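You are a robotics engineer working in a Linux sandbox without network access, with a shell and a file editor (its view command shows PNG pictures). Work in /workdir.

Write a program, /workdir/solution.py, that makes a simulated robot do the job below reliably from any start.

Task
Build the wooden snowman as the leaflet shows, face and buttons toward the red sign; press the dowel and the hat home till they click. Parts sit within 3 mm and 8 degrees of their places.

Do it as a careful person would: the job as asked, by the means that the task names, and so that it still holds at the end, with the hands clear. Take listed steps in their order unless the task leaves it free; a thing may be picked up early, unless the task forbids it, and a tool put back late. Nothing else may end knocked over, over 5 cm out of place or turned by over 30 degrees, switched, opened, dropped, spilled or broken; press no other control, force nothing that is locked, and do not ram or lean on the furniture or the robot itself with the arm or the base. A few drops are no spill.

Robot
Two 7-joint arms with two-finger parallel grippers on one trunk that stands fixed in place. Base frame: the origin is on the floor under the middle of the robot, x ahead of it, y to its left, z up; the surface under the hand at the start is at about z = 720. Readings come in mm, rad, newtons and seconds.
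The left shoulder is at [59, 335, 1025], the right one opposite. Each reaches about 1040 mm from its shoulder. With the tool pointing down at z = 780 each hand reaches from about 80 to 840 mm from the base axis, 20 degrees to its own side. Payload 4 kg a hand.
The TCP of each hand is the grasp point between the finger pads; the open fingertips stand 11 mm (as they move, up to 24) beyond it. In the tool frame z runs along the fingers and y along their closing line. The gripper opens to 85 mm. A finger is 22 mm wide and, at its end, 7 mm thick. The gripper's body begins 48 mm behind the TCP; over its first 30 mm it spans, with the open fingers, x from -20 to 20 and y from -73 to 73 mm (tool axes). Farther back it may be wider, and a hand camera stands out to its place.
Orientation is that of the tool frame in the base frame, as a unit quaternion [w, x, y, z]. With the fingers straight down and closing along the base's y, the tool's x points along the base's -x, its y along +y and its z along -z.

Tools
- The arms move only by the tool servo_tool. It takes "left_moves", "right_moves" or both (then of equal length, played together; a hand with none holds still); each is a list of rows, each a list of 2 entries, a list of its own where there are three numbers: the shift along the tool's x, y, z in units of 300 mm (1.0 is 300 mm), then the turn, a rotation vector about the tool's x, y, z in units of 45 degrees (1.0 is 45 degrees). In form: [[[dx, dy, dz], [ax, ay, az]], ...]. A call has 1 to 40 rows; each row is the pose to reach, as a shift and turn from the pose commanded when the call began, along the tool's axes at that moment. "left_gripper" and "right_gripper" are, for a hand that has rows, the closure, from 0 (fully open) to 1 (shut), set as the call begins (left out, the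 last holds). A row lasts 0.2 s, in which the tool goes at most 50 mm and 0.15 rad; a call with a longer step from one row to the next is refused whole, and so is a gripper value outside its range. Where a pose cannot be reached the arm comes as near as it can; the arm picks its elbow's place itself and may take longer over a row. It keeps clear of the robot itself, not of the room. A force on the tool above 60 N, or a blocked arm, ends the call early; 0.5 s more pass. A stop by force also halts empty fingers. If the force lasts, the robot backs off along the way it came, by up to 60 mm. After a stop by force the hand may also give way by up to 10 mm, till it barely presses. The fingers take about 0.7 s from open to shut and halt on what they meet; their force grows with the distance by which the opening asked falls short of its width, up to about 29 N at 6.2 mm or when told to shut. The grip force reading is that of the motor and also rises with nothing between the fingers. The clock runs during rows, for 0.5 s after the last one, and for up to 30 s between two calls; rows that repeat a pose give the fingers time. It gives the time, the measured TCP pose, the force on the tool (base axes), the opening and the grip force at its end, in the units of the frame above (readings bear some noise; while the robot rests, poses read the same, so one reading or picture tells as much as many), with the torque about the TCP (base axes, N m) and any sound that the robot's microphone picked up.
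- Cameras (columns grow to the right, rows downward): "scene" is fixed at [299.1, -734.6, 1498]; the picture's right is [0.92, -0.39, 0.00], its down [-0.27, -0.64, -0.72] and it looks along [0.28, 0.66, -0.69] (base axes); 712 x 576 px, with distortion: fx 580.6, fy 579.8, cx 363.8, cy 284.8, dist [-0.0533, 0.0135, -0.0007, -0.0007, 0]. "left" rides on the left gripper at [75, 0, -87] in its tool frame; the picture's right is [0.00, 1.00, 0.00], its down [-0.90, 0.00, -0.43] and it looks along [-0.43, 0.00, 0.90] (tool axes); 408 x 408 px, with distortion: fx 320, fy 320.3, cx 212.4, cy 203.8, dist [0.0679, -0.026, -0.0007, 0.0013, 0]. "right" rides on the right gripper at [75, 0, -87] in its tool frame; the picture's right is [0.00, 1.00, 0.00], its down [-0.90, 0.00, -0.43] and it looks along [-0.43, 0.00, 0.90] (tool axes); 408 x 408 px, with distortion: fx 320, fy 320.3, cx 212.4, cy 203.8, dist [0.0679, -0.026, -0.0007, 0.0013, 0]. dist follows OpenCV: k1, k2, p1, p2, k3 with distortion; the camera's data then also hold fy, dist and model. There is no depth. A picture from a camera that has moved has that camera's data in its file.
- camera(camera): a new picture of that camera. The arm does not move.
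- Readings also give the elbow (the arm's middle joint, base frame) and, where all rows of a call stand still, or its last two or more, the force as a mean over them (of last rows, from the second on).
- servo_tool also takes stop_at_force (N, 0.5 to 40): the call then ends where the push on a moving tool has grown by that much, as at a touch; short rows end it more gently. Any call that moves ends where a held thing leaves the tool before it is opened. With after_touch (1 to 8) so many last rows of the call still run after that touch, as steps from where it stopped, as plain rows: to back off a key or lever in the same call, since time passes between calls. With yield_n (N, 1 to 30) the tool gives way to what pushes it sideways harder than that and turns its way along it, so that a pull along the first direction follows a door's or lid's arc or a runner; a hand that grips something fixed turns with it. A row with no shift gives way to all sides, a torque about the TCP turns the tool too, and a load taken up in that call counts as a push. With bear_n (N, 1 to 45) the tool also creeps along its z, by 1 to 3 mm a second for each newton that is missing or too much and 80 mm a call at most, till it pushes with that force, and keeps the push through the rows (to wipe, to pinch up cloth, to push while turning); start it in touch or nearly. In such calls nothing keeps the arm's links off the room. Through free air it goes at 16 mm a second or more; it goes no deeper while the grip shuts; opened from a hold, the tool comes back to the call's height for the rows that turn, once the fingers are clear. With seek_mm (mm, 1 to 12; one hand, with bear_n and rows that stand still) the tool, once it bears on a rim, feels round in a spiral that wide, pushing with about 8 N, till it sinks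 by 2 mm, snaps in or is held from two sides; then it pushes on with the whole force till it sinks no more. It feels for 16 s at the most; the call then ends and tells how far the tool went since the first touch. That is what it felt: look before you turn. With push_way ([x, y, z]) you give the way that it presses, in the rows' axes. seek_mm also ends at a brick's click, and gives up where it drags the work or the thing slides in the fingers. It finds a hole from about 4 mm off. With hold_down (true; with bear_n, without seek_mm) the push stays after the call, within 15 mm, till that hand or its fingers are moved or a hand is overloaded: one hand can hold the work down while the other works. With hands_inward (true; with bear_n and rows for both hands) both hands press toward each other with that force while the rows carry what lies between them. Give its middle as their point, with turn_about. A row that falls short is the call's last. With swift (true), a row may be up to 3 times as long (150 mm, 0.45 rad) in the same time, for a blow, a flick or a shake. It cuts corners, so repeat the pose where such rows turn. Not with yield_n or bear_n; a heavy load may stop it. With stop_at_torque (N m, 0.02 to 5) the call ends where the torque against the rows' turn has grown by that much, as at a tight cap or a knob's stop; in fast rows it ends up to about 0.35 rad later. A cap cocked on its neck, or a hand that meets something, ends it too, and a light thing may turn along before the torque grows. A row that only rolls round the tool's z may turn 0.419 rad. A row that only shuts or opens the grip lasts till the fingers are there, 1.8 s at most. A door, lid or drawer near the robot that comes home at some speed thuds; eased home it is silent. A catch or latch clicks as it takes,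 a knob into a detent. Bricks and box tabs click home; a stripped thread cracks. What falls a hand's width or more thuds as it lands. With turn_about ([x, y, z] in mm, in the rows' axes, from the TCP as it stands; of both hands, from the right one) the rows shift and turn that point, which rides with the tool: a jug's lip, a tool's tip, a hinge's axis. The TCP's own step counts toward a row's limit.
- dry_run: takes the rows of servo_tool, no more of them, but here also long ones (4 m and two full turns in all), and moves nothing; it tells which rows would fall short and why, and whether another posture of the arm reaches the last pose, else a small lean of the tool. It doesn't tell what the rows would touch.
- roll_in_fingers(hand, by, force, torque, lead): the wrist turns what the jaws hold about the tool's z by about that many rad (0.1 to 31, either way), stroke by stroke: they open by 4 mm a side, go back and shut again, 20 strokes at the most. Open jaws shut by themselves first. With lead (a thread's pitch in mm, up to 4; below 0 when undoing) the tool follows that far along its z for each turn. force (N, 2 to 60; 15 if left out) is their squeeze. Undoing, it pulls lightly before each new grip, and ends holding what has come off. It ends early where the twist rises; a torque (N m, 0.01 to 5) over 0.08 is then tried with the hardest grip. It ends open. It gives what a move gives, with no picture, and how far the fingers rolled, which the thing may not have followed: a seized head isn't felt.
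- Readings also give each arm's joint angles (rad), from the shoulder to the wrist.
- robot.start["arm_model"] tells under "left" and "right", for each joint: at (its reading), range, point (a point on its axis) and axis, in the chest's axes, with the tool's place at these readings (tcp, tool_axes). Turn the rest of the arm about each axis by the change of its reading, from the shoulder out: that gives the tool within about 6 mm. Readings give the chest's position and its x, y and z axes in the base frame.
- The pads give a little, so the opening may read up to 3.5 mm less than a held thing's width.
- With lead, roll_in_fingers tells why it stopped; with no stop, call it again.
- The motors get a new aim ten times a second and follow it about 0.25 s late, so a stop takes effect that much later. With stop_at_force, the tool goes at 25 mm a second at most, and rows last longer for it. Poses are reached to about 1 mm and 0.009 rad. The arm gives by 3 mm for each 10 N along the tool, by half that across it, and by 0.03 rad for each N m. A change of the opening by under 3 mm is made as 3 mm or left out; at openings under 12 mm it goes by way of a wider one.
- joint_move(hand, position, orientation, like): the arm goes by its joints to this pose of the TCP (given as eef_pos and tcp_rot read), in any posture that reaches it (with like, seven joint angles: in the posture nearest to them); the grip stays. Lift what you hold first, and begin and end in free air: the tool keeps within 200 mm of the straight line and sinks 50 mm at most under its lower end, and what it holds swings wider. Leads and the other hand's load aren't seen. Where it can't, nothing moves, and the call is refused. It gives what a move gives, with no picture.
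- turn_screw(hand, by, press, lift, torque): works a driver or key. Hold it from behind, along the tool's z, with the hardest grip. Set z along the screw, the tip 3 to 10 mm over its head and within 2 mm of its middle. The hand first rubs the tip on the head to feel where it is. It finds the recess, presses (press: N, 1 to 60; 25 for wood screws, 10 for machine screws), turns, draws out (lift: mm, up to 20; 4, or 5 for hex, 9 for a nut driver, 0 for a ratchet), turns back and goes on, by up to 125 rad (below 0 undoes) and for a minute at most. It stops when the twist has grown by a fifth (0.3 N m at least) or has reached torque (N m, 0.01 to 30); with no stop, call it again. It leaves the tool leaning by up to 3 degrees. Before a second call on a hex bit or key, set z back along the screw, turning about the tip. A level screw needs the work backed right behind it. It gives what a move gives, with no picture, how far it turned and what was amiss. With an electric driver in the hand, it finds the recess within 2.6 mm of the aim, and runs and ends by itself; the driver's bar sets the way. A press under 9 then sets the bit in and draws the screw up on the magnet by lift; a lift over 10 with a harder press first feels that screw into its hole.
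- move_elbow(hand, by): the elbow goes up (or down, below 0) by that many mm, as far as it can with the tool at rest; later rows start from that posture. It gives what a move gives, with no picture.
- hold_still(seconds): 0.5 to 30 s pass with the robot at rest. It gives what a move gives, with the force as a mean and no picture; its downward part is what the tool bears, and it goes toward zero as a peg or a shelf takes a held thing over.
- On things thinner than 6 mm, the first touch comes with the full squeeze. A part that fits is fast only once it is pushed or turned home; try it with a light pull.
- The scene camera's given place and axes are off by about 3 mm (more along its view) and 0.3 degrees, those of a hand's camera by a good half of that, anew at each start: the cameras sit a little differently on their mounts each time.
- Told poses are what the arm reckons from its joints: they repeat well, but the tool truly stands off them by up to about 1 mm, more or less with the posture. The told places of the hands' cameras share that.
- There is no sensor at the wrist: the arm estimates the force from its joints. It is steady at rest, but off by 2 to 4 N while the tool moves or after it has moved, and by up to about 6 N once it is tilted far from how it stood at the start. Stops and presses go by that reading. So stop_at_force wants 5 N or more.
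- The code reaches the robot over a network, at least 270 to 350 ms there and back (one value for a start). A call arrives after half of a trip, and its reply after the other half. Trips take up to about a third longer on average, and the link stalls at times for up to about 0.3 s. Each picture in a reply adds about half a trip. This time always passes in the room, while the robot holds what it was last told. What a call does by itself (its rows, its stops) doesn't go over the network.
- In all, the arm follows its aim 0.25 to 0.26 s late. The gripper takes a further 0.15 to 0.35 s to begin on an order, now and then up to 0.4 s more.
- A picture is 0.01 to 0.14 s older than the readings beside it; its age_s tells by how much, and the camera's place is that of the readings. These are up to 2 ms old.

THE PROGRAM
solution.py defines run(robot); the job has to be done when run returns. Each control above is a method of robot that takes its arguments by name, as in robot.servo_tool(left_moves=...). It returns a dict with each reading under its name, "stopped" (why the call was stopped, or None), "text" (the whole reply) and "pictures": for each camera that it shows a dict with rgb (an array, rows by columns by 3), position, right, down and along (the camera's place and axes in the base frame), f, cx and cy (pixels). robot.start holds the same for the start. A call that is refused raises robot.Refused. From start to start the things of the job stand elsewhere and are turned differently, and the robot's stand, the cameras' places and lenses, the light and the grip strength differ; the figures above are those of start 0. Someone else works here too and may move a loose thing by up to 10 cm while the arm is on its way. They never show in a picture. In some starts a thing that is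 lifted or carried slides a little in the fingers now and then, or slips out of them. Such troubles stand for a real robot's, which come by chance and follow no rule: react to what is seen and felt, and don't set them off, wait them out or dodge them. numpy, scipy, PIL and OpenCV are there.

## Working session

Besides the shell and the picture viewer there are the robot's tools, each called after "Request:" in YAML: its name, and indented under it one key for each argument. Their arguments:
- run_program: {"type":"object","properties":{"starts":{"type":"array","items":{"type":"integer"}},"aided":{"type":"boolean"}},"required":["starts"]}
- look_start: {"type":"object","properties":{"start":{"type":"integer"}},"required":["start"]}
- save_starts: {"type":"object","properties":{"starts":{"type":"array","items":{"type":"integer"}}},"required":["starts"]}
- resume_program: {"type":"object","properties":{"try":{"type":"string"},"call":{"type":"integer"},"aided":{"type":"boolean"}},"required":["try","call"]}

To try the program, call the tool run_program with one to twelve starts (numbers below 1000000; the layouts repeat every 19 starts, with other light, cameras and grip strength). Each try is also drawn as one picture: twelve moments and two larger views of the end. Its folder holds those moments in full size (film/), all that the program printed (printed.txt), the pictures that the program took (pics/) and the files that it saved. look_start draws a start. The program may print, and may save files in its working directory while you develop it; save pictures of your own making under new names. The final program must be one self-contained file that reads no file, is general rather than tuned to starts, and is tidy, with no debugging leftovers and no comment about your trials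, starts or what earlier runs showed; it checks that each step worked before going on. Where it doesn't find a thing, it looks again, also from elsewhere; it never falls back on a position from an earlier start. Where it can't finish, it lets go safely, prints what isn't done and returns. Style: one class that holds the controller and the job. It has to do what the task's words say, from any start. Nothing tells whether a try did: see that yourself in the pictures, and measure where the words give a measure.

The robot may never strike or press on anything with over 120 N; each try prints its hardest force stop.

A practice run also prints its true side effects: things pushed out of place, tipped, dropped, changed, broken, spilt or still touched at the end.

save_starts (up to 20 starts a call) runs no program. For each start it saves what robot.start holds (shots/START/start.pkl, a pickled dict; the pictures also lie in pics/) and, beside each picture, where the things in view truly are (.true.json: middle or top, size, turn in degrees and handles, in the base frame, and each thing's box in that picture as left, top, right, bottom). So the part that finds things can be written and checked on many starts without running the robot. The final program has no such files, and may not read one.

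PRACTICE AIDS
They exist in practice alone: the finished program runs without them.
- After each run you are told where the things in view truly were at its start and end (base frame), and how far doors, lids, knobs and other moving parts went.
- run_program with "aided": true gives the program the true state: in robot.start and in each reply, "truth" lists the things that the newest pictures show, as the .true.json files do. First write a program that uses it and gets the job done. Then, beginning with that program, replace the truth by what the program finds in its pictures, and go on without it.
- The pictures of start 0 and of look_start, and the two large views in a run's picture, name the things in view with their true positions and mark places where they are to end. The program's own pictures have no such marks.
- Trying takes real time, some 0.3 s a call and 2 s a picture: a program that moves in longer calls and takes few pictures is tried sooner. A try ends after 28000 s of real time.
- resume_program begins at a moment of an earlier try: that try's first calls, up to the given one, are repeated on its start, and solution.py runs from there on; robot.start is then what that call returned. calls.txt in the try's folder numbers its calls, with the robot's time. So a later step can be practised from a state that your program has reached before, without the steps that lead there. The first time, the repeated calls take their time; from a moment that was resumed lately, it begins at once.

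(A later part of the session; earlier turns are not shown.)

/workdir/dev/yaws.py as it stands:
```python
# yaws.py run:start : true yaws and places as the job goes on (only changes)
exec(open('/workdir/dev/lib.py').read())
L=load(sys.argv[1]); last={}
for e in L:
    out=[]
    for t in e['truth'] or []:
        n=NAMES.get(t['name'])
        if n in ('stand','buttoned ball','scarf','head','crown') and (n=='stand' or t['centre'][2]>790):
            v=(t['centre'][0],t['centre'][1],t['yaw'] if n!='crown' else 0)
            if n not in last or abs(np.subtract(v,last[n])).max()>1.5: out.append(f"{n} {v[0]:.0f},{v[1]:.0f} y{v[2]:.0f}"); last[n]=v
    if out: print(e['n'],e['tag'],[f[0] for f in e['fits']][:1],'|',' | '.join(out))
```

```bash
cd /workdir && cat dev/build.sh dev/hook.py dev/x2.py dev/x6.py dev/lib.py dev/sum.sh dev/tr.sh; nproc; free -g
```

```text
#!/bin/bash
# build.sh            -> final program ; build.sh X.py -> dev program
cd /workdir
if [ -z "$1" ]; then cat src/*.py | grep -v "^ *self\.trace" > solution.py; else cat $(ls src/*.py | grep -v z_run) dev/hook.py "$@" > solution.py; fi
python -c "import ast;ast.parse(open('solution.py').read())" && wc -l solution.py


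# ================= DEV HOOK =================
import pickle, time, traceback, sys
np.set_printoptions(suppress=True, linewidth=200, precision=2)
class Spy:
    def __init__(s, robot):
        s._r = robot; s.start = robot.start; s.Refused = robot.Refused; s.n = 0; s.truth = robot.start.get('truth'); s.pic = None; s.calls = []
    def __getattr__(s, name):
        f = getattr(s._r, name)
        def g(**k):
            s.n += 1
            try: r = f(**k)
            except s.Refused as e:
                print('   REFUSED', name, str(e)[:200]); raise
            if 'truth' in r and name == 'camera': s.truth = r['truth']
            if name == 'camera': s.pic = r['pictures'][k['camera']]
            else:
                extra = [l for l in r['text'].split('\n') if not l.startswith(('left', 'right', 'chest', 'clock', 'stopped', 'truth'))]
                if extra or r['stopped']: BUILDER[0].say('   CALL', name, r['stopped'], [e[:200] for e in extra])
            s.calls.append((s.n, name, {a: (len(b) if a.endswith('moves') else b) for a, b in k.items()}, BUILDER[0].aim.copy(), sys._getframe(3).f_code.co_name, {a: b for a, b in r.items() if a not in ('pictures', 'text', 'truth')}))
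            return r
        return g
TRUE={'large ball':'large ball','buttoned ball':'buttoned ball','scarf':'felt scarf','head':'snowman head','brim':'hat brim','nose':'carrot nose','dowel':'long dowel','crown':'hat crown','stand':'log stand','left twig':'twig arm','right twig':'twig arm'}
class Dev(SnowmanBuilder):
    def __init__(s, robot):
        s.log = []; s.tag = ''; s.out = open('trace.txt', 'w'); s.states = {}
        super().__init__(robot)
    def say(s, *a):
        print(f"[{s.robot.n} {s.readings['clock']:.0f}s]", *a, file=s.out, flush=True)
    def picture(s, hand):
        v = super().picture(hand)
        f = sys._getframe(1); tag = s.tag or (f.f_back if f.f_code.co_name == 'look' else f).f_code.co_name
        s.log.append(dict(tag=tag, n=s.robot.n, hand=hand, pic=s.robot.pic, tool=v.tool, mount=s.mount[hand], opening=s.opening(hand), gains=s.gains[hand], truth=s.robot.truth, where=dict(s.where), built=list(s.built), held={h: l and dict(vars(l)) for h, l in s.held.items()}, joints=s.joints(hand), fits=[]))
        v.log = s.log[-1]
        return v
    def true(s, name):
        return [t for t in (s.robot.truth or []) if name in t['name']]
    def trace(s, name, frame, share, lead, views, model=None):
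        views[-1].log['fits'].append((name, frame, share, vars(model) if model else None))
        T = sorted(s.true(TRUE[name]), key=lambda t: norm(np.array(t['centre']) - place(frame)))
        tr = ''
        if T:
            t = T[0]; c = np.array(t['centre'], float) - (Z * 7 if name == 'stand' else 0)
            yaw = bearing(frame[:3, 2]) if name in PLUGGED else bearing(frame[:3, 0]) + 90
            tr = f"err {(place(frame) - c).round(1)} yaw {wrapped(yaw - t['yaw']):.1f} truetilt {t['tilt']}"
        s.say(sys._getframe(1).f_code.co_name, name, views[-1].hand[0], len(views), place(frame).round(1), f"az {bearing(frame[:3, 0]):.1f} tilt {math.degrees(math.acos(np.clip(frame[2, 2], -1, 1))):.1f} share {share:.2f} lead {lead:.1f}", tr)
    def trace_push(s, name, short):
        s.say('  pushed', name, f'short {short:.1f} clicks {s.clicks}')
    def trace_plan(s, name, p):
        d = lambda T: f"az {bearing(T[:3, 2]):.0f} tilt {math.degrees(math.acos(np.clip(-T[2, 2], -1, 1))):.0f} camaz {bearing(T[:3, 0]):.0f}"
        s.say('PLAN', name, p.hand, f'cost {p.cost:.0f}', 'pick', d(s.where[name] @ inverse(p.grip)), 'put', d(p.target @ inverse(p.grip)), place(p.target).round(), f'yaw {bearing(p.target[:3, 0]):.0f}', 'grip', place(p.grip).round(1))
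    def do_step(s, name):
        s.states[name + "'" * (name in s.states)] = (s.robot.n, pickle.dumps({k: v for k, v in vars(s).items() if k not in ('robot', 'log', 'out', 'states', 'tag')}))
        s.say('=== STEP', name)
        ok = super().do_step(name)
        s.say('=== DONE' if ok else '=== FAILED', name)
        s.dump()
        return ok
    @contextlib.contextmanager
    def attempt(s, what):
        with super().attempt(what):
            try: yield
            except RuntimeError: raise
            except Exception:
                s.say('>> BUG', traceback.format_exc()); raise
    def dump(s):
        s.states['end'] = (s.robot.n, pickle.dumps({k: v for k, v in vars(s).items() if k not in ('robot', 'log', 'out', 'states', 'tag')}))
        pickle.dump(s.log, open('log.pkl', 'wb')); pickle.dump(s.robot.calls, open('calls.pkl', 'wb')); pickle.dump(s.states, open('states.pkl', 'wb'))
_print = print
def print(*a, **k):
    _print(*a, **k)
    if 'file' not in k and BUILDER: BUILDER[0].say('>>', *a)
BUILDER = []
def make(robot, state=None):
    if state is None: b = Dev(Spy(robot))
    else:
        import base64
        b = Dev.__new__(Dev); b.robot = Spy(robot); b.log = []; b.tag = ''; b.out = open('trace.txt', 'w'); b.states = {}
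        vars(b).update(pickle.loads(base64.b64decode(state)))
        b.built = set(b.built); vars(b).setdefault('tried', []); vars(b).setdefault('prodded', set()); vars(b).setdefault('troubled', False); [vars(p).setdefault('wide_from', -p.half) for p, _ in b.rests.values()]
    BUILDER[:] = [b]
    return b
TRIES = 7
def run(robot):
    b = make(robot)
    try:
        b.build()
    finally:
        b.dump()
TRIES = 6
def run(robot):
    b = make(robot, STATE)
    try:
        print(list(itertools.dropwhile(b.do_step, [n for n in STEPS if n not in b.built])) or b.review())
    finally:
        b.dump()
import pickle,glob,sys,time,json
for _f in sorted(glob.glob('/workdir/src/[a-d]_*.py')): exec(compile(open(_f).read(),_f,'exec'))
sys.path.insert(0,'/workdir/dev')
from mont import mont
np.set_printoptions(suppress=True,linewidth=200,precision=2)
def campose(p): return pose(p['position'],Rotation.from_matrix(np.column_stack([p['right'],p['down'],p['along']])).as_matrix())
def tl(r,h): return campose(r['pictures'][h])@inverse(MOUNT) if h+'_eef_pos' not in r else pose(r[h+'_eef_pos'],Rotation.from_quat(r[h+'_tcp_rot'],scalar_first=True).as_matrix())
def oldviews(run):
    return {t:make_view(r['pictures'][c],c,tl(r,c),MOUNT,r.get(c+'_gripper_width',85),np.ones(3)) for t,c,r in pickle.load(open(glob.glob(f'/workdir/runs/{run}*')[0]+'/log.pkl','rb')) if c!='scene'}
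def overlay(view,items,size=380,zoom=None,showfree=False):
    """items: (part,frame)"""
    P=[project(view,carried(T,outline(p,T,view)[0])) for p,T in items]
    A=np.concatenate(P); H,W=view.free.shape; A=A[(A>0).all(1)&(A<W).all(1)]
    if not len(A): A=np.array([[0,0],[W,H]])
    c=(A.min(0)+A.max(0))/2; z=zoom or size/(np.ptp(A,axis=0).max()+24)
    M=np.array([[z,0,size/2-z*c[0]],[0,z,size/2-z*c[1]]])
    src=view.image*(1 if not showfree else (0.6+0.4*view.free[...,None]))
    im=cv2.warpAffine(np.clip(src,0,255).astype(np.uint8),M,(size,size),flags=cv2.INTER_CUBIC)
    for p in P:
        for u in p@M[:,:2].T+M[:,2]: cv2.circle(im,tuple(int(x) for x in (u*16).round()),14,(0,255,0),-1,cv2.LINE_AA,4)
    return im
def rundir(run):
    run=str(run)
    if '/' in run: return run
    r,_,st=run.partition(':')
    if r=='-': r=sorted(glob.glob('/workdir/runs/*'))[-1].split('/')[-1][:3]
    return sorted(glob.glob(f'/workdir/runs/{int(r):03d}_start{st or "*"}'))[0]
def load(run): return pickle.load(open(rundir(run)+'/log.pkl','rb'))
def mkview(e,mount=None):
    g=balance(e['pic']['rgb'],e['gains'])
    return make_view(e['pic'],e['hand'],e['tool'],e['mount'] if mount is None else mount,e['opening'],g)
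def u8(a): return np.clip(a,0,255).astype(np.uint8)
NAMES={'large ball':'large ball','buttoned ball':'buttoned ball','felt scarf':'scarf','snowman head':'head','hat brim':'brim','carrot nose':'nose','long dowel':'dowel','hat crown':'crown','log stand':'stand'}
def truth_poses(truth):
    out={}
    for t in truth:
        c=np.array(t['centre'],float); n=NAMES.get(t['name'])
        if t['name']=='twig arm': n='left twig' if t['yaw']>0 else 'right twig'
        if n is None: continue
        T=pose(c)@turn(Z*(t['yaw']-90))
        if t['tilt']>170: T=T@turn(X*180)
        if n in('nose','left twig','right twig'): T=along(c,heading(t['yaw']),Z)
        if n=='stand': T[2,3]-=7; out['sign']=T@SIGN_AT
        if n=='brim': T[2,3]+=.5
        if n=='scarf': T=T@pose((4.5,2.5,0))
        out[n]=T
    return out
RUNS=['8:0']+[f'9:{k}' for k in (2,3,5,7,8,9,11,12,15,16,17)]
def alltruth(L):
    o={}
    for e in L: o={**truth_poses(e['truth']),**o}
    return o
def builder(run, step='end'):
    exec(''.join(open(f).read() for f in sorted(glob.glob('/workdir/src/[e-y]_*.py'))), globals())
    n,blob=pickle.load(open(rundir(run)+'/states.pkl','rb'))[step]
    b=SnowmanBuilder.__new__(SnowmanBuilder); vars(b).update(pickle.loads(blob)); [vars(p).setdefault("wide_from",-p.half) for p,_ in b.rests.values()]; b.trace=lambda *a,**k:None; b.built=set(b.built); vars(b).setdefault('tried',[])
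    return b
def at_call(run, n, step='end'):
    """an offline builder as it stood after call n (things as at the last picture before it)"""
    b=builder(run, step)
    for k,name,kw,aim,fn,r in pickle.load(open(rundir(run)+'/calls.pkl','rb')):
        if k<=n: b.readings.update(r)
    e=[e for e in load(run) if e['n']<=n][-1]
    b.where=dict(e['where']); b.built=set(e['built']); b.held={h:l and Record(**l) for h,l in e['held'].items()}
    b.aim={h:b.tool(h) for h in HANDS}
    b.trace_push=b.trace_plan=b.trace
    return b
def fake(b, verbose=True):
    """lets an offline builder move by the model's kinematics"""
    def put(hand, T, j):
        b.aim[hand]=T; b.readings[hand+'_eef_pos']=place(T); b.readings[hand+'_tcp_rot']=np.roll(Rotation.from_matrix(T[:3,:3]).as_quat(),1); b.readings[hand+'_joint angles']=j
    def servo(hand, path, opening=None, **k):
        j=followed(b.arms[hand], b.joints(hand), path)
        if verbose: print('   servo',hand,len(path),opening,place(path[-1]).round(), 'FAIL' if j is None else f'clear {b.clearance(hand,j,opening).min():.1f}')
        if j is None: return False
        put(hand,path[-1],j[-1])
        if opening is not None: b.readings[hand+'_gripper_width']=opening
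        return True
    def swing(hand,goal,posture):
        if verbose: print('   swing',hand,place(goal).round())
        put(hand,goal,posture); return True
    b.servo=servo; b.swing_over=swing; b.prodded=getattr(b,'prodded',set()); b.trace_push=b.trace_plan=b.trace
    return b
#!/bin/bash
# sum.sh run : troubles, plans per step and pushes for each start
for d in /workdir/runs/$(printf %03d $1)_start*; do s=${d##*start}; echo "== $s (layout $((s%19)))  $(tail -1 $d/trace.txt | cut -c1-60)"
/workdir/dev/tr.sh $1 $s | grep "pushed" | awk '{printf "%s:%s ", substr($4,1,2), $(NF-2)}'; echo
/workdir/dev/tr.sh $1 $s | grep "PLAN" | awk '{printf "%s ", substr($4,1,4)}'; echo
/workdir/dev/tr.sh $1 $s | grep ">>\|thud\|stopped" | grep -v "snowman is built" | cut -c1-120; done
#!/bin/bash
# tr.sh run start [from-step]
f=$(ls -d /workdir/runs/$(printf %03d $1)_start$2)/trace.txt
if [ -n "$3" ]; then sed -n "/=== STEP $3/,\$p" $f; else cat $f; fi | sed 's/  */ /g; s/\[ /[/g; s/ \]/]/g; s/ lead \(0.0\|inf\)//; s/truetilt/tt/; s/share /s/; s/CALL servo_tool//; s/; the commanded.*//' | cut -c1-150
2
               total        used        free      shared  buff/cache   available
Mem:               3           0           3           0           0           3
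Swap:              0           0           0
```

```bash
cd /workdir && cat dev/rep.py; ls runs | awk -F_ '{print $1}' | uniq -c | tail -25; du -sh runs; df -h . | tail -1; dev/tr.sh 42 25 | tail -40
```

```text
def rep(f,*pairs):
    f='/workdir/src/'+f if '/' not in f else f
    s=open(f).read()
    for a,b in pairs:
        assert s.count(a)==1,(f,a,s.count(a))
        s=s.replace(a,b)
    open(f,'w').write(s)
      1 017
      1 018
      6 019
      1 021
      1 022
      1 023
      1 024
      1 025
      1 026
      1 027
      1 028
      1 029
      1 030
      1 031
      1 032
      1 033
      1 034
      1 035
      1 036
      1 037
      1 038
      6 039
      1 040
     12 041
     12 042
3.8G	runs
/dev/vda        252G  5.4G   76G   7% /
[796 1860s] inspect scarf l 1 [589.6 39.2 834.4] az -151.5 tilt 2.7 s0.78 err [-6.4 2.2 0.4] yaw -12.5 tt 0
[799 1870s] inspect scarf l 2 [593.3 31.2 832.6] az -138.6 tilt 1.0 s0.60 err [-2.7 -5.8 -1.4] yaw 0.4 tt 0
[799 1870s] >> scarf: no hand can get at the scarf
[804 1889s] inspect scarf l 1 [595.6 35.7 833.1] az -140.3 tilt 3.4 s0.56 err [-0.4 -1.3 -0.9] yaw -1.3 tt 0
[807 1902s] inspect scarf l 2 [593.2 31.6 832.3] az -139.6 tilt 3.3 s0.66 err [-2.8 -5.4 -1.7] yaw -0.6 tt 0
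[807 1902s] >> scarf: no hand can get at the scarf
[815 1937s] inspect scarf l 1 [591. 35.9 834.1] az -144.7 tilt 1.5 s0.75 err [-5. -1.1 0.1] yaw -5.7 tt 0
[818 1945s] inspect scarf l 2 [592.7 31.4 832.4] az -140.3 tilt 3.8 s0.59 err [-3.3 -5.6 -1.6] yaw -1.3 tt 0
[818 1945s] >> scarf: no hand can get at the scarf
[823 1966s] inspect scarf l 1 [597. 38.1 833.2] az -141.6 tilt 4.0 s0.66 err [1. 1.1 -0.8] yaw -2.6 tt 0
[826 1978s] inspect scarf l 2 [593.2 30.7 832.] az -140.3 tilt 3.6 s0.61 err [-2.8 -6.3 -2.] yaw -1.3 tt 0
[826 1978s] >> scarf: no hand can get at the scarf
[826 1978s] === FAILED scarf
[826 1978s] === STEP head
[834 2008s] inspect head l 1 [592.5 33. 854.1] az -161.2 tilt 0.4 s0.91 lead 1.2 err [-1.5 1. 0.1] yaw -0.2 tt 0
[838 2018s] inspect head l 2 [593.5 31.2 853.6] az -159.6 tilt 0.5 s0.90 lead 0.9 err [-0.5 -0.8 -0.4] yaw 1.4 tt 0
[841 2028s] inspect head l 3 [593.6 31.3 853.9] az -160.2 tilt 1.4 s0.86 lead 2.6 err [-0.4 -0.7 -0.1] yaw 0.8 tt 0
[841 2028s] PLAN head right cost 97 pick az 20 tilt 75 camaz 20 put az 4 tilt 75 camaz 4 [592. 32. 854.] yaw -176 grip [-0. -0. 11.1]
[847 2047s] take head r 1 [592.6 31.7 854.1] az -160.6 tilt 0.0 s0.95 err [-1.4 -0.3 0.1] yaw 0.4 tt 0
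[857 2067s] inspect head l 1 [593.1 32.9 853.8] az -174.9 tilt 1.1 s0.82 lead 1.4 err [0.1 -0.1 -0.2] yaw 1.1 tt 0
[859 2072s] inspect head l 2 [593.1 32.8 853.7] az -175.2 tilt 1.2 s0.85 lead 1.3 err [0.1 -0.2 -0.3] yaw 0.8 tt 0
[859 2072s] === DONE head
[859 2072s] === STEP crown
[861 2075s] inspect crown l 1 [593.2 31.3 888.8] az -117.4 tilt 2.9 s0.77 err [-0.8 -0.7 0.8] yaw 133.6 tt 1
[863 2079s] inspect crown l 2 [593.9 32.3 889.4] az -117.9 tilt 3.0 s0.86 err [-0.1 0.3 1.4] yaw 133.1 tt 1
[863 2079s] === DONE crown
[863 2079s] === STEP nose
[865 2082s] inspect nose l 1 [565.6 30.3 855.1] az 176.2 tilt 97.9 s0.21 err [-0.4 -0.7 1.1] yaw -8.6 tt 60
[874 2112s] inspect nose l 1 [567.8 30.8 854.6] az 176.1 tilt 91.5 s0.98 err [1.8 -0.2 0.6] yaw -3.4 tt 60
[876 2118s] inspect nose l 2 [566.6 31.1 854.2] az -2.5 tilt 88.2 s0.97 err [0.6 0.1 0.2] yaw 0.2 tt 60
[876 2118s] === DONE nose
[876 2118s] === STEP left twig
[880 2131s] inspect left twig l 1 [590.2 68.5 828.2] az -83.7 tilt 65.8 s0.97 err [-0.8 -0.5 0.2] yaw -0.7 tt 25
[884 2143s] inspect left twig l 2 [593.5 69.2 826.9] az -88.3 tilt 65.7 s0.92 err [2.5 0.2 -1.1] yaw -0.6 tt 25
[884 2143s] === DONE left twig
[884 2143s] === STEP right twig
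[886 2147s] inspect right twig r 1 [596.6 -5.6 827.9] az 93.3 tilt 65.6 s0.94 err [0.6 -0.6 0.9] yaw -0.6 tt 24
[888 2153s] inspect right twig r 2 [595.8 -5.3 827.7] az 92.3 tilt 65.6 s0.92 err [-0.2 -0.3 0.7] yaw 0.9 tt 24
[888 2153s] === DONE right twig
[890 2161s] >> Not done: scarf
```

```bash
cd /workdir && dev/tr.sh 42 25 scarf | head -90; python dev/yaws.py 42:25 | head -60
```

```text
[173 370s] === STEP scarf
[175 375s] inspect scarf l 1 [455.7 435.8 730.5] az 177.0 tilt 1.6 s0.96 err [-4.3 -2.2 0.5] yaw 2.0 tt 0
[177 379s] inspect scarf l 2 [455.4 436.1 730.1] az 176.1 tilt 0.9 s0.90 err [-4.6 -1.9 0.1] yaw 1.1 tt 0
[177 379s] PLAN scarf left cost 28 pick az -49 tilt 0 camaz 21 put az 25 tilt 0 camaz 25 [595. 34. 834.] yaw 180 grip [0. -0. 19.6]
[180 384s] take scarf l 1 [454.5 436. 729.9] az 176.0 tilt 0.0 s0.88 err [-5.5 -2. -0.1] yaw 1.0 tt 0
[187 397s] see_load scarf l 1 [570.3 58.7 921.9] az 179.2 tilt 0.4 s0.90 err [-4.7 -3.3 -0.1] yaw 0.2 tt 0
[187 397s] see_host stand l 1 [595.6 34.9 736.] az 179.5 tilt 0.0 s0.98 err [0.6 -0.1 0.] yaw -0.5 tt 0
[187 397s] see_host dowel l 1 [596.3 35.1 810.] az -0.5 tilt 0.4 s1.00 err [1.3 0.1 0.] yaw 89.5 tt 0
[197 409s] see_load scarf l 1 [596. 35.3 885.6] az 179.1 tilt 0.3 s0.90 err [-5. -2.7 -0.4] yaw 0.1 tt 1
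[197 409s] pushed scarf short -0.4 clicks 1
[200 415s] pushed scarf short -58.4 clicks 1
[206 430s] inspect scarf l 1 [594.9 35. 833.8] az 178.1 tilt 4.4 s0.73 err [-5.1 -3. -0.2] yaw -0.9 tt 0
[208 434s] inspect scarf l 2 [595.5 35.5 833.3] az 172.2 tilt 1.7 s0.62 err [-4.5 -2.5 -0.7] yaw -6.8 tt 0
[208 434s] PLAN scarf left cost 52 pick az -113 tilt 82 camaz -113 put az -106 tilt 82 camaz -106 [595. 34. 834.] yaw 179 grip [-10. -0. 12.]
[213 453s] take scarf l 1 [595.7 37.1 834.] az 173.5 tilt 0.0 s0.49 err [-4.3 -0.9 -0.] yaw -5.5 tt 0
[225 482s] inspect scarf l 1 [594.6 35.6 834.1] az -163.4 tilt 0.8 s0.74 err [-3.4 -2.4 0.1] yaw 0.6 tt 0
[228 491s] inspect scarf l 2 [593.9 34.5 833.5] az -163.6 tilt 0.7 s0.63 err [-4.1 -3.5 -0.5] yaw 0.4 tt 0
[228 491s] PLAN scarf left cost 52 pick az -89 tilt 82 camaz -89 put az -104 tilt 82 camaz -104 [595. 35. 834.] yaw -179 grip [-10. -0. 12.]
[232 502s] take scarf l 1 [593.8 34.5 834.] az -164.2 tilt 0.0 s0.82 err [-4.2 -3.5 -0.] yaw -0.2 tt 0
[238 513s] >> scarf: the fingers missed the scarf
[245 535s] inspect scarf l 1 [591.9 32.5 834.2] az -157.5 tilt 1.2 s0.77 err [-3.1 -3.5 0.2] yaw 0.5 tt 0
[249 547s] inspect scarf l 2 [591.5 32. 833.3] az -157.6 tilt 2.0 s0.62 err [-3.5 -4. -0.7] yaw 0.4 tt 0
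[249 547s] PLAN scarf left cost 54 pick az -68 tilt 75 camaz -68 put az -87 tilt 75 camaz -87 [592. 34. 834.] yaw -177 grip [-9.8 -0. 12.6]
[254 567s] take scarf l 1 [591.5 33. 834.] az -158.1 tilt 0.0 s0.92 err [-3.5 -3. -0.] yaw -0.1 tt 0
[265 594s] inspect scarf l 1 [593.8 31.4 834.3] az -159.7 tilt 1.4 s0.76 err [-3.2 -2.6 0.3] yaw 0.3 tt 0
[267 597s] inspect scarf l 2 [593.3 30.4 833.6] az -159.8 tilt 1.1 s0.66 err [-3.7 -3.6 -0.4] yaw 0.2 tt 0
[267 597s] PLAN scarf right cost 54 pick az 110 tilt 82 camaz 110 put az 94 tilt 82 camaz 94 [592. 34. 834.] yaw -176 grip [-10. -0. 12.]
[272 616s] take scarf r 1 [593.5 29.6 834.] az -159.0 tilt 0.0 s0.78 err [-3.5 -4.4 -0.] yaw 1.0 tt 0
[283 637s] inspect scarf l 1 [594.2 33.9 834.8] az -171.6 tilt 3.3 s0.70 err [-2.8 -2.1 0.8] yaw -6.6 tt 0
[286 648s] inspect scarf l 2 [592.5 32. 833.9] az 168.1 tilt 3.5 s0.66 err [-4.5 -4. -0.1] yaw -26.9 tt 0
[286 648s] PLAN scarf right cost 55 pick az 78 tilt 75 camaz 78 put az 94 tilt 75 camaz 94 [592. 34. 834.] yaw -176 grip [-9.8 -0. 12.6]
[288 652s] take scarf r 1 [592.8 31.1 834.] az 168.8 tilt 0.0 s0.76 err [-4.2 -4.9 -0.] yaw -26.2 tt 0
[299 674s] inspect scarf l 1 [593.5 33.4 834.5] az -150.0 tilt 1.1 s0.79 err [-2.5 -3.6 0.5] yaw 0.0 tt 0
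[301 678s] inspect scarf l 2 [592.5 31.5 833.7] az -176.2 tilt 3.9 s0.62 err [-3.5 -5.5 -0.3] yaw -26.2 tt 0
[301 678s] === DONE scarf
[301 678s] === STEP head
[303 681s] inspect head l 1 [490.3 221. 741.6] az 11.9 tilt 1.1 s0.98 lead 0.2 err [0.3 -0. -0.4] yaw -0.1 tt 0
[305 686s] inspect head l 2 [490.2 221.1 741.8] az 11.8 tilt 0.5 s0.98 lead 2.0 err [0.2 0.1 -0.2] yaw -0.2 tt 0
[305 686s] PLAN head left cost 12 pick az -62 tilt 0 camaz -78 put az 94 tilt 0 camaz 94 [592. 34. 854.] yaw -176 grip [0. 0. 11.1]
[308 693s] take head l 1 [490.5 221. 742.] az 12.0 tilt 0.0 s1.00 err [0.5 0. 0.] yaw 0.0 tt 0
[316 708s] see_load head l 1 [568.3 23. 934.6] az -176.3 tilt 0.4 s0.91 err [0.3 -0. 0.6] yaw -0.3 tt 0
[316 708s] see_host stand l 1 [592.1 33.7 736.] az -176.0 tilt 0.0 s1.00 err [0.1 0.7 0.] yaw 0.0 tt 0
[316 708s] see_host dowel l 1 [593.4 32.3 810.] az 4.5 tilt 0.2 s1.00 err [0.4 -0.7 0.] yaw 92.5 tt 1
[325 721s] pushed head short -0.7 clicks 1
[328 726s] pushed head short -49.7 clicks 1
[334 740s] inspect head l 1 [592.5 33. 854.1] az -176.5 tilt 0.4 s0.90 lead 3.1 err [-0.5 0. 0.1] yaw -0.5 tt 0
[336 746s] inspect head l 2 [592.6 33.2 854.1] az -175.8 tilt 0.2 s0.91 lead 6.9 err [-0.4 0.2 0.1] yaw 0.2 tt 0
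[336 746s] === DONE head
[336 746s] === STEP brim
[338 749s] inspect brim r 1 [654.6 -185.3 737.2] az 0.2 tilt 1.2 s0.84 err [-0.4 -0.3 0.2] yaw -179.8 tt 0
[340 753s] inspect brim r 2 [654.7 -185.2 737.3] az 1.1 tilt 1.1 s0.86 err [-0.3 -0.2 0.3] yaw -178.9 tt 0
[340 753s] PLAN brim right cost 14 pick az -123 tilt 0 camaz -179 put az -177 tilt 0 camaz -177 [591. 33. 872.] yaw 3 grip [0. -0. 11.2]
[343 762s] take brim r 1 [653. -184.9 737.5] az 1.1 tilt 0.0 s0.91 err [-2. 0.1 0.5] yaw -178.9 tt 0
[353 787s] see_load brim r 1 [617.6 7.7 901.8] az 2.9 tilt 1.7 s0.87 err [-1.4 -0.3 0.8] yaw -179.1 tt 1
[353 787s] see_host stand r 1 [591.8 33.4 736.] az -176.8 tilt 0.0 s1.00 err [-0.2 0.4 -0.] yaw -0.8 tt 0
[353 787s] see_host dowel r 1 [590.6 33.7 810.] az -0.9 tilt 0.7 s0.90 err [-1.4 0.7 0.] yaw 87.1 tt 0
[362 800s] pushed brim short 0.3 clicks 1
[367 807s] pushed brim short -16.3 clicks 1
[372 818s] inspect brim l 1 [593.2 32.3 871.8] az 3.1 tilt 0.3 s0.88 err [0.2 -0.7 -0.2] yaw -178.9 tt 0
[374 824s] inspect brim l 2 [593.4 32.6 871.9] az 3.3 tilt 0.4 s0.86 err [0.4 -0.4 -0.1] yaw -178.7 tt 0
[374 824s] === DONE brim
[374 824s] === STEP crown
[376 827s] inspect crown r 1 [619.5 -346.4 738.4] az -1.9 tilt 2.3 s0.91 err [1.5 -0.4 -0.6] yaw 133.1 tt 0
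[378 832s] inspect crown r 2 [618.3 -346.2 739.2] az -1.4 tilt 2.6 s0.86 err [0.3 -0.2 0.2] yaw 133.6 tt 0
[378 832s] PLAN crown right cost 23 pick az 49 tilt 0 camaz 44 put az -72 tilt 0 camaz -72 [592. 33. 888.] yaw -117 grip [-0. -0. 12.]
[381 842s] take crown r 1 [617.7 -346.2 739.] az -1.4 tilt 0.0 s1.00 err [-0.3 -0.2 0.] yaw 133.6 tt 0
[391 869s] see_load crown r 1 [566.8 45.5 911.1] az -116.7 tilt 1.2 s1.00 err [-0.2 0.5 0.1] yaw 134.3 tt 0
[391 869s] see_host stand r 1 [591.7 33.5 736.] az -176.8 tilt 0.0 s1.00 err [-0.3 0.5 0.] yaw -0.8 tt 0
[391 869s] see_host dowel r 1 [592.8 32.5 810.] az -0.0 tilt 0.2 s0.97 err [0.8 -0.5 0.] yaw 88.0 tt 0
[400 881s] pushed crown short -0.3 clicks 1
[405 887s]  None ['heard: snap']
[406 889s] pushed crown short -12.7 clicks 2
[411 900s] inspect crown l 1 [592.3 31.4 888.5] az -116.2 tilt 1.2 s0.96 err [0.3 -1.6 -0.5] yaw 134.8 tt 0
[413 904s] inspect crown l 2 [592.3 32.8 889.2] az -118.2 tilt 2.2 s0.92 err [0.3 -0.2 0.2] yaw 132.8 tt 0
[413 904s] === DONE crown
[413 904s] === STEP nose
[415 908s] inspect nose l 1 [535.9 304.5 741.9] az 150.7 tilt 90.3 s0.99 err [0.9 -0.5 -0.1] yaw 0.5 tt 0
[417 912s] inspect nose l 2 [535.7 304.8 742.3] az 26.4 tilt 89.8 s0.98 err [0.7 -0.2 0.3] yaw 0.2 tt 0
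[417 912s] PLAN nose right cost 68 pick az 0 tilt 45 camaz -180 put az -0 tilt 45 camaz 180 [500. 180. 731.] yaw 0 grip [12.1 0. 17.3]
[422 930s] take nose r 1 [534. 304.8 742.] az 0.1 tilt 90.0 s1.00 err [-1. -0.2 0.] yaw 0.1 tt 0
[429 941s] see_load nose r 1 [500. 180.3 756.7] az 180.0 tilt 90.0 s1.00 err [-1. -0.7 -0.3] yaw 1.7 tt 2
[439 961s] inspect nose l 1 [501.4 180.1 731.1] az -173.6 tilt 92.9 s0.99 err [0.4 0.1 0.1] yaw 0.9 tt 0
[441 964s] inspect nose l 2 [501.5 180. 730.6] az -93.0 tilt 90.0 s0.96 err [0.5 -0. -0.4] yaw -0.1 tt 0
[441 964s] PLAN nose right cost 31 pick az -1 tilt 5 camaz 179 put az 88 tilt 60 camaz 180 [566. 32. 854.] yaw -86 grip [-8.8 0. 21.9]
[444 974s] take nose r 1 [501.4 179.9 731.5] az 179.0 tilt 90.0 s0.96 err [0.4 -0.1 0.5] yaw 0.0 tt 0
[453 997s] see_load nose r 1 [592.5 -5.6 873.8] az -129.6 tilt 90.1 s1.00 err [-0.5 -0.6 -0.2] yaw 0.5 tt 60
[453 997s] see_host stand r 1 [591.5 32.9 736.] az -176.8 tilt 0.0 s1.00 err [-0.5 -0.1 -0.] yaw -0.8 tt 0
[453 997s] see_host head r 1 [592.4 32.9 853.9] az -175.5 tilt 0.7 s0.92 err [-0.6 -0.1 -0.1] yaw -0.5 tt 0
[456 1005s] see_load nose l 1 [543.1 29.3 854.4] az -90.8 tilt 90.1 s0.98 err [1.1 0.3 0.4] yaw 0.0 tt 61
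[456 1005s] watch head l 1 [592.6 32.9 853.8] az -175.5 tilt 0.7 s0.89 err [-0.4 -0.1 -0.2] yaw -0.5 tt 0
4 overview [] | stand 595,35 y-90
151 sight ['buttoned ball'] | buttoned ball 534,-12 y-90
169 find_stand [] | buttoned ball 595,35 y-90
187 sight ['scarf'] | scarf 575,62 y-91
197 insert ['scarf'] | scarf 601,38 y-91
222 find_stand [] | buttoned ball 594,35 y-88 | scarf 598,38 y-74
242 find_stand [] | buttoned ball 592,33 y-86 | scarf 595,36 y-68 | stand 593,34 y-86
263 find_stand [] | buttoned ball 593,31 y-96 | scarf 597,34 y-70
281 find_stand [] | buttoned ball 593,33 y-96 | scarf 597,36 y-75
297 find_stand [] | scarf 596,37 y-60
316 sight ['head'] | head 568,23 y-86
332 find_stand [] | head 593,33 y-86
391 sight ['crown'] | crown 567,45 y0
411 inspect ['crown'] | crown 592,33 y0
483 inspect ['nose'] | head 593,33 y-84
558 inspect ['left twig'] | buttoned ball 593,32 y-100 | scarf 596,36 y-62
643 inspect ['buttoned ball'] | buttoned ball 593,32 y-86 | scarf 595,37 y-49 | head 593,32 y-71
715 inspect ['right twig'] | buttoned ball 593,33 y-91 | scarf 595,37 y-54 | head 593,32 y-76
734 inspect ['right twig'] | crown 594,32 y0
765 inspect ['buttoned ball'] | buttoned ball 594,32 y-86 | scarf 596,37 y-49 | head 594,32 y-71
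857 inspect ['head'] | head 593,33 y-86
```

```bash
cd /workdir && dev/tr.sh 42 25 "left twig" | head -90
```

```text
[501 1101s] === STEP left twig
[503 1106s] inspect left twig l 1 [515.3 397.5 742.6] az 177.3 tilt 90.0 s0.88 err [0.3 0.5 0.6] yaw 0.1 tt 0
[505 1109s] inspect left twig l 2 [515.3 397.5 742.1] az -169.3 tilt 89.9 s0.92 err [0.3 0.5 0.1] yaw -0.1 tt 0
[505 1109s] PLAN left twig left cost 18 pick az -90 tilt 62 camaz -90 put az -86 tilt 37 camaz -86 [590. 70. 828.] yaw -86 grip [-8. 0. 22.8]
[510 1125s] take left twig l 1 [515.2 397.7 742.] az -90.1 tilt 90.0 s0.85 err [0.2 0.7 -0.] yaw -0.1 tt 0
[517 1137s] see_load left twig l 1 [601. 91.6 838.8] az -86.3 tilt 65.1 s0.85 err [-0. 0.6 0.8] yaw -0.2 tt 25
[517 1137s] see_host stand l 1 [592.6 33.8 736.] az -176.8 tilt 0.0 s0.96 err [0.6 0.8 0.] yaw -0.8 tt 0
[517 1137s] see_host buttoned ball l 1 [593. 33. 811.] az -170.1 tilt 0.6 s0.71 err [-0. 0. 0.] yaw 15.9 tt 0
[519 1140s] see_load left twig l 1 [576.9 104.6 858.1] az -86.0 tilt 65.2 s0.82 err [-0.1 0.6 1.1] yaw -0.0 tt 25
[519 1140s] see_host stand l 1 [592.2 33.8 736.] az -176.8 tilt 0.0 s1.00 err [0.2 0.8 0.] yaw -0.8 tt 0
[519 1140s] see_host buttoned ball l 1 [592.7 33.2 811.] az 174.7 tilt 0.3 s0.71 err [-0.3 0.2 0.] yaw 0.7 tt 0
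[524 1154s] see_load left twig l 1 [600.5 92.2 838.7] az -86.0 tilt 65.0 s0.85 err [0.5 0.2 0.7] yaw 0.9 tt 25
[524 1154s] see_host stand l 1 [592.7 33.4 736.] az -176.5 tilt 0.0 s0.97 err [0.7 0.4 0.] yaw -0.5 tt 0
[524 1154s] see_host buttoned ball l 1 [592.8 33.1 811.] az -170.0 tilt 0.4 s0.59 err [-0.2 0.1 0.] yaw 16.0 tt 0
[526 1157s] see_load left twig l 1 [576.7 104.8 858.3] az -85.6 tilt 64.9 s0.82 err [-0.3 0.8 0.3] yaw 1.0 tt 25
[526 1157s] see_host stand l 1 [592.1 34.2 736.] az -176.5 tilt 0.0 s1.00 err [0.1 1.2 0.] yaw -0.5 tt 0
[526 1157s] see_host buttoned ball l 1 [592.7 33.5 811.] az 174.7 tilt 0.3 s0.73 err [-0.3 0.5 0.] yaw 0.7 tt 0
[529 1161s] see_load left twig r 1 [597.6 93.8 838.9] az -94.8 tilt 64.5 s0.96 err [-0.4 0.8 -0.1] yaw 0.8 tt 25
[529 1161s] watch buttoned ball r 1 [592.7 33.4 810.8] az 174.7 tilt 0.8 s0.90 err [-0.3 0.4 -0.2] yaw 0.7 tt 0
[540 1179s] pushed crown short 1.5 clicks 2
[546 1186s] pushed left twig short -6.7 clicks 2
[552 1194s] pushed left twig short -15.1 clicks 2
[558 1204s] inspect left twig l 1 [599.1 71. 828.7] az -66.7 tilt 64.6 s0.96 err [1.1 2. 0.7] yaw 1.3 tt 29
[561 1211s] inspect left twig l 2 [598.5 69.5 828.] az -68.7 tilt 64.5 s0.96 err [0.5 0.5 0.] yaw 2.4 tt 29
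[561 1211s] === DONE left twig
[561 1211s] === STEP right twig
[563 1216s] inspect right twig r 1 [483.2 -507.7 741.1] az 149.5 tilt 89.2 s0.62 err [-41.8 -210.7 -0.9] yaw 90.2 tt 0
[565 1219s] inspect right twig r 2 [489.2 -557.1 629.8] az 105.3 tilt 89.6 s0.50 err [-35.8 -260.1 -112.2] yaw 89.8 tt 0
[571 1238s] inspect right twig r 1 [588.4 -3.3 828.] az 70.1 tilt 69.5 s0.32 err [-9.6 -72.3 -0.] yaw -178.9 tt 29
[574 1248s] inspect right twig r 2 [586.9 -3.3 826.5] az 74.0 tilt 67.2 s0.41 err [-11.1 -72.3 -1.5] yaw -174.5 tt 29
[586 1274s] inspect right twig r 1 [524.7 -297.6 741.8] az 137.9 tilt 89.5 s0.94 err [-0.3 -0.6 -0.2] yaw 0.4 tt 0
[588 1277s] inspect right twig r 2 [524.6 -297.5 741.4] az 130.7 tilt 89.9 s0.88 err [-0.4 -0.5 -0.6] yaw 0.2 tt 0
[588 1277s] PLAN right twig right cost 28 pick az 90 tilt 62 camaz 90 put az 85 tilt 38 camaz 84 [588. -4. 827.] yaw 84 grip [-8. 0. 22.8]
[593 1294s] take right twig r 1 [524.9 -297.6 742.] az 89.9 tilt 90.0 s0.87 err [-0.1 -0.6 -0.] yaw -0.1 tt 0
[600 1306s] see_load right twig r 1 [598. -26.7 837.9] az 84.1 tilt 65.7 s0.88 err [0. -0.7 -0.1] yaw -0.2 tt 24
[600 1306s] see_host stand r 1 [591.8 32.7 736.] az -176.8 tilt 0.0 s0.96 err [-0.2 -0.3 -0.] yaw -0.8 tt 0
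[600 1306s] see_host buttoned ball r 1 [592.4 32.3 811.] az 171.2 tilt 0.3 s0.92 err [-0.6 0.3 0.] yaw 1.2 tt 0
[605 1323s] see_load right twig l 1 [583. -28.9 838.5] az 81.1 tilt 65.5 s0.81 err [-0. -0.9 0.5] yaw 0.3 tt 25
[605 1323s] watch buttoned ball l 1 [592.4 32.3 810.8] az 171.2 tilt 0.1 s0.86 err [-0.6 0.3 -0.2] yaw 1.2 tt 0
[606 1326s] >> right twig: no hand can get there
[611 1345s] see_load right twig r 1 [499.5 179.9 754.4] az -169.1 tilt 90.0 s0.85 err [-0.5 -1.1 -0.6] yaw -0.5 tt 0
[622 1388s] inspect right twig l 1 [501.1 180.5 729.6] az -70.6 tilt 90.2 s0.85 err [1.1 -0.5 0.6] yaw 0.1 tt 0
[624 1391s] inspect right twig l 2 [500.5 180.3 729.1] az -87.4 tilt 90.6 s0.87 err [0.5 -0.7 0.1] yaw -0.4 tt 0
[624 1391s] === STEP buttoned ball
[627 1402s] inspect buttoned ball l 1 [592. 31.9 811.7] az 170.1 tilt 0.0 s0.88 lead 2.1 err [-1. -0.1 0.7] yaw 0.1 tt 0
[631 1413s] inspect buttoned ball l 2 [592.7 32. 811.1] az 170.4 tilt 0.4 s0.82 lead 3.1 err [-0.3 0. 0.1] yaw 0.4 tt 0
[631 1413s] PLAN buttoned ball right cost 31 pick az 95 tilt 75 camaz 95 put az 109 tilt 75 camaz 109 [592. 33. 811.] yaw -176 grip [-0. 0. 10.]
[634 1420s] take buttoned ball r 1 [592.5 32.4 811.] az 170.4 tilt 0.0 s0.90 err [-0.5 0.4 -0.] yaw 0.4 tt 0
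[643 1435s] inspect buttoned ball l 1 [592.3 32.8 811.2] az -175.9 tilt 0.3 s0.89 lead 0.5 err [-0.7 0.8 0.2] yaw 0.1 tt 0
[647 1446s] inspect buttoned ball l 2 [592.8 31.9 810.8] az -176.5 tilt 0.3 s0.90 lead 2.6 err [-0.2 -0.1 -0.2] yaw -0.5 tt 0
[647 1446s] === DONE buttoned ball
[649 1451s] inspect right twig l 1 [500.7 180.8 729.2] az -79.6 tilt 90.5 s0.87 err [0.7 -0.2 0.2] yaw -0.0 tt 0
[651 1454s] inspect right twig l 2 [500.9 180.9 728.7] az -157.7 tilt 90.4 s0.85 err [0.9 -0.1 -0.3] yaw -0.1 tt 0
[651 1454s] PLAN right twig right cost 68 pick az 91 tilt 0 camaz 91 put az 120 tilt 0 camaz 120 [500. -240. 729.] yaw 0 grip [-7. 0. 21.6]
[655 1467s] take right twig r 1 [500.4 180.3 729.2] az -89.3 tilt 90.0 s0.75 err [0.4 -0.7 0.2] yaw -0.3 tt 0
[662 1483s] see_load right twig r 1 [499.8 -239.9 753.7] az 50.9 tilt 89.9 s1.00 err [-0.2 0.1 -0.3] yaw -0.4 tt 0
[671 1497s] inspect right twig r 1 [500.3 -240.4 730.5] az 90.3 tilt 88.0 s0.86 err [0.3 -0.4 1.5] yaw -0.0 tt 0
[673 1502s] inspect right twig r 2 [500.1 -240.1 729.1] az -153.8 tilt 89.8 s0.83 err [0.1 -0.1 0.1] yaw 0.0 tt 0
[673 1502s] PLAN right twig right cost 30 pick az 120 tilt 62 camaz 120 put az 93 tilt 37 camaz 93 [595. -4. 828.] yaw 93 grip [-8. 0. 23.7]
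[676 1510s] take right twig r 1 [499.3 -238.5 729.3] az 119.8 tilt 90.0 s0.79 err [-0.7 1.5 0.3] yaw -0.2 tt 0
[683 1521s] see_load right twig r 1 [607.8 -26.1 838.5] az 93.8 tilt 64.9 s0.65 err [-1.2 1.9 -0.5] yaw -0.1 tt 25
[683 1521s] see_host stand r 1 [591.3 32.5 736.] az -176.2 tilt 0.0 s0.97 err [-1.7 -0.5 -0.] yaw -0.2 tt 0
[683 1521s] see_host buttoned ball r 1 [591.5 32.5 811.] az -176.1 tilt 0.2 s0.93 err [-1.5 0.5 0.] yaw -0.1 tt 0
[688 1534s] see_load right twig l 1 [596.1 -29.6 840.3] az 93.8 tilt 65.4 s1.00 err [0.1 -0.6 0.3] yaw -0.0 tt 25
[688 1534s] watch buttoned ball l 1 [591.6 31.6 811.5] az -176.1 tilt 0.6 s0.90 err [-1.4 -0.4 0.5] yaw -0.1 tt 0
[699 1552s] pushed crown short 1.5 clicks 2
[705 1560s] pushed right twig short -7.1 clicks 2
[709 1565s] pushed right twig short -15.7 clicks 2
[715 1575s] inspect right twig r 1 [592.5 -6.2 828.4] az 94.6 tilt 65.4 s0.98 err [0.5 -2.2 1.4] yaw 1.8 tt 25
[722 1597s] inspect right twig r 2 [591.8 -4.2 827.4] az 94.2 tilt 65.7 s0.92 err [-0.2 -0.2 0.4] yaw -0.0 tt 25
[731 1636s] pushed twigs short -2.8 clicks 2
[734 1641s] inspect right twig r 1 [593.2 -4.1 828.1] az 88.0 tilt 67.3 s1.00 err [0.2 -0.1 0.1] yaw -0.4 tt 25
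[738 1654s] inspect right twig r 2 [592.2 -5. 828.] az 88.0 tilt 66.2 s0.93 err [-0.8 -1. 0.] yaw 1.9 tt 25
[738 1654s] === DONE right twig
[743 1673s] === STEP buttoned ball
[745 1677s] inspect buttoned ball l 1 [592.8 31.9 811.6] az 178.5 tilt 0.3 s0.96 lead 2.1 err [-1.2 -0.1 0.6] yaw -0.5 tt 0
[749 1693s] inspect buttoned ball l 2 [593.8 32. 810.7] az 178.7 tilt 0.9 s0.83 lead 3.2 err [-0.2 -0. -0.3] yaw -0.3 tt 0
[749 1693s] PLAN buttoned ball left cost 57 pick az -106 tilt 90 camaz -2 put az -101 tilt 90 camaz -50 [593. 33. 811.] yaw -176 grip [0. 0. 10.]
[754 1714s] take buttoned ball l 1 [593.9 33. 811.] az 178.7 tilt 0.0 s0.94 err [-0.1 1. -0.] yaw -0.3 tt 0
[765 1740s] inspect buttoned ball l 1 [593. 31.5 811.2] az -176.1 tilt 0.1 s0.91 lead 2.4 err [-1. -0.5 0.2] yaw -0.1 tt 0
[769 1756s] inspect buttoned ball l 2 [593.8 31.5 810.9] az -175.9 tilt 0.3 s0.92 lead 2.8 err [-0.2 -0.5 -0.1] yaw 0.1 tt 0
[769 1756s] === DONE buttoned ball
[769 1756s] === STEP scarf
[771 1760s] inspect scarf l 1 [597.3 40. 832.7] az -165.0 tilt 10.8 s0.74 err [1.3 3. -1.3] yaw -26.0 tt 0
[773 1764s] inspect scarf l 2 [593.7 31.2 832.3] az -139.2 tilt 3.0 s0.71 err [-2.3 -5.8 -1.7] yaw -0.2 tt 0
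[773 1764s] >> scarf: no hand can get at the scarf
[777 1783s] inspect scarf l 1 [595.3 35.3 833.2] az -140.0 tilt 3.4 s0.52 err [-0.7 -1.7 -0.8] yaw -1.0 tt 0
[781 1795s] inspect scarf l 2 [593. 31.2 832.3] az -140.4 tilt 3.6 s0.57 err [-3. -5.8 -1.7] yaw -1.4 tt 0
[781 1795s] >> scarf: no hand can get at the scarf
[785 1812s] inspect scarf l 1 [594.4 35.2 833.3] az -141.7 tilt 3.5 s0.63 err [-1.6 -1.8 -0.7] yaw -2.7 tt 0
```

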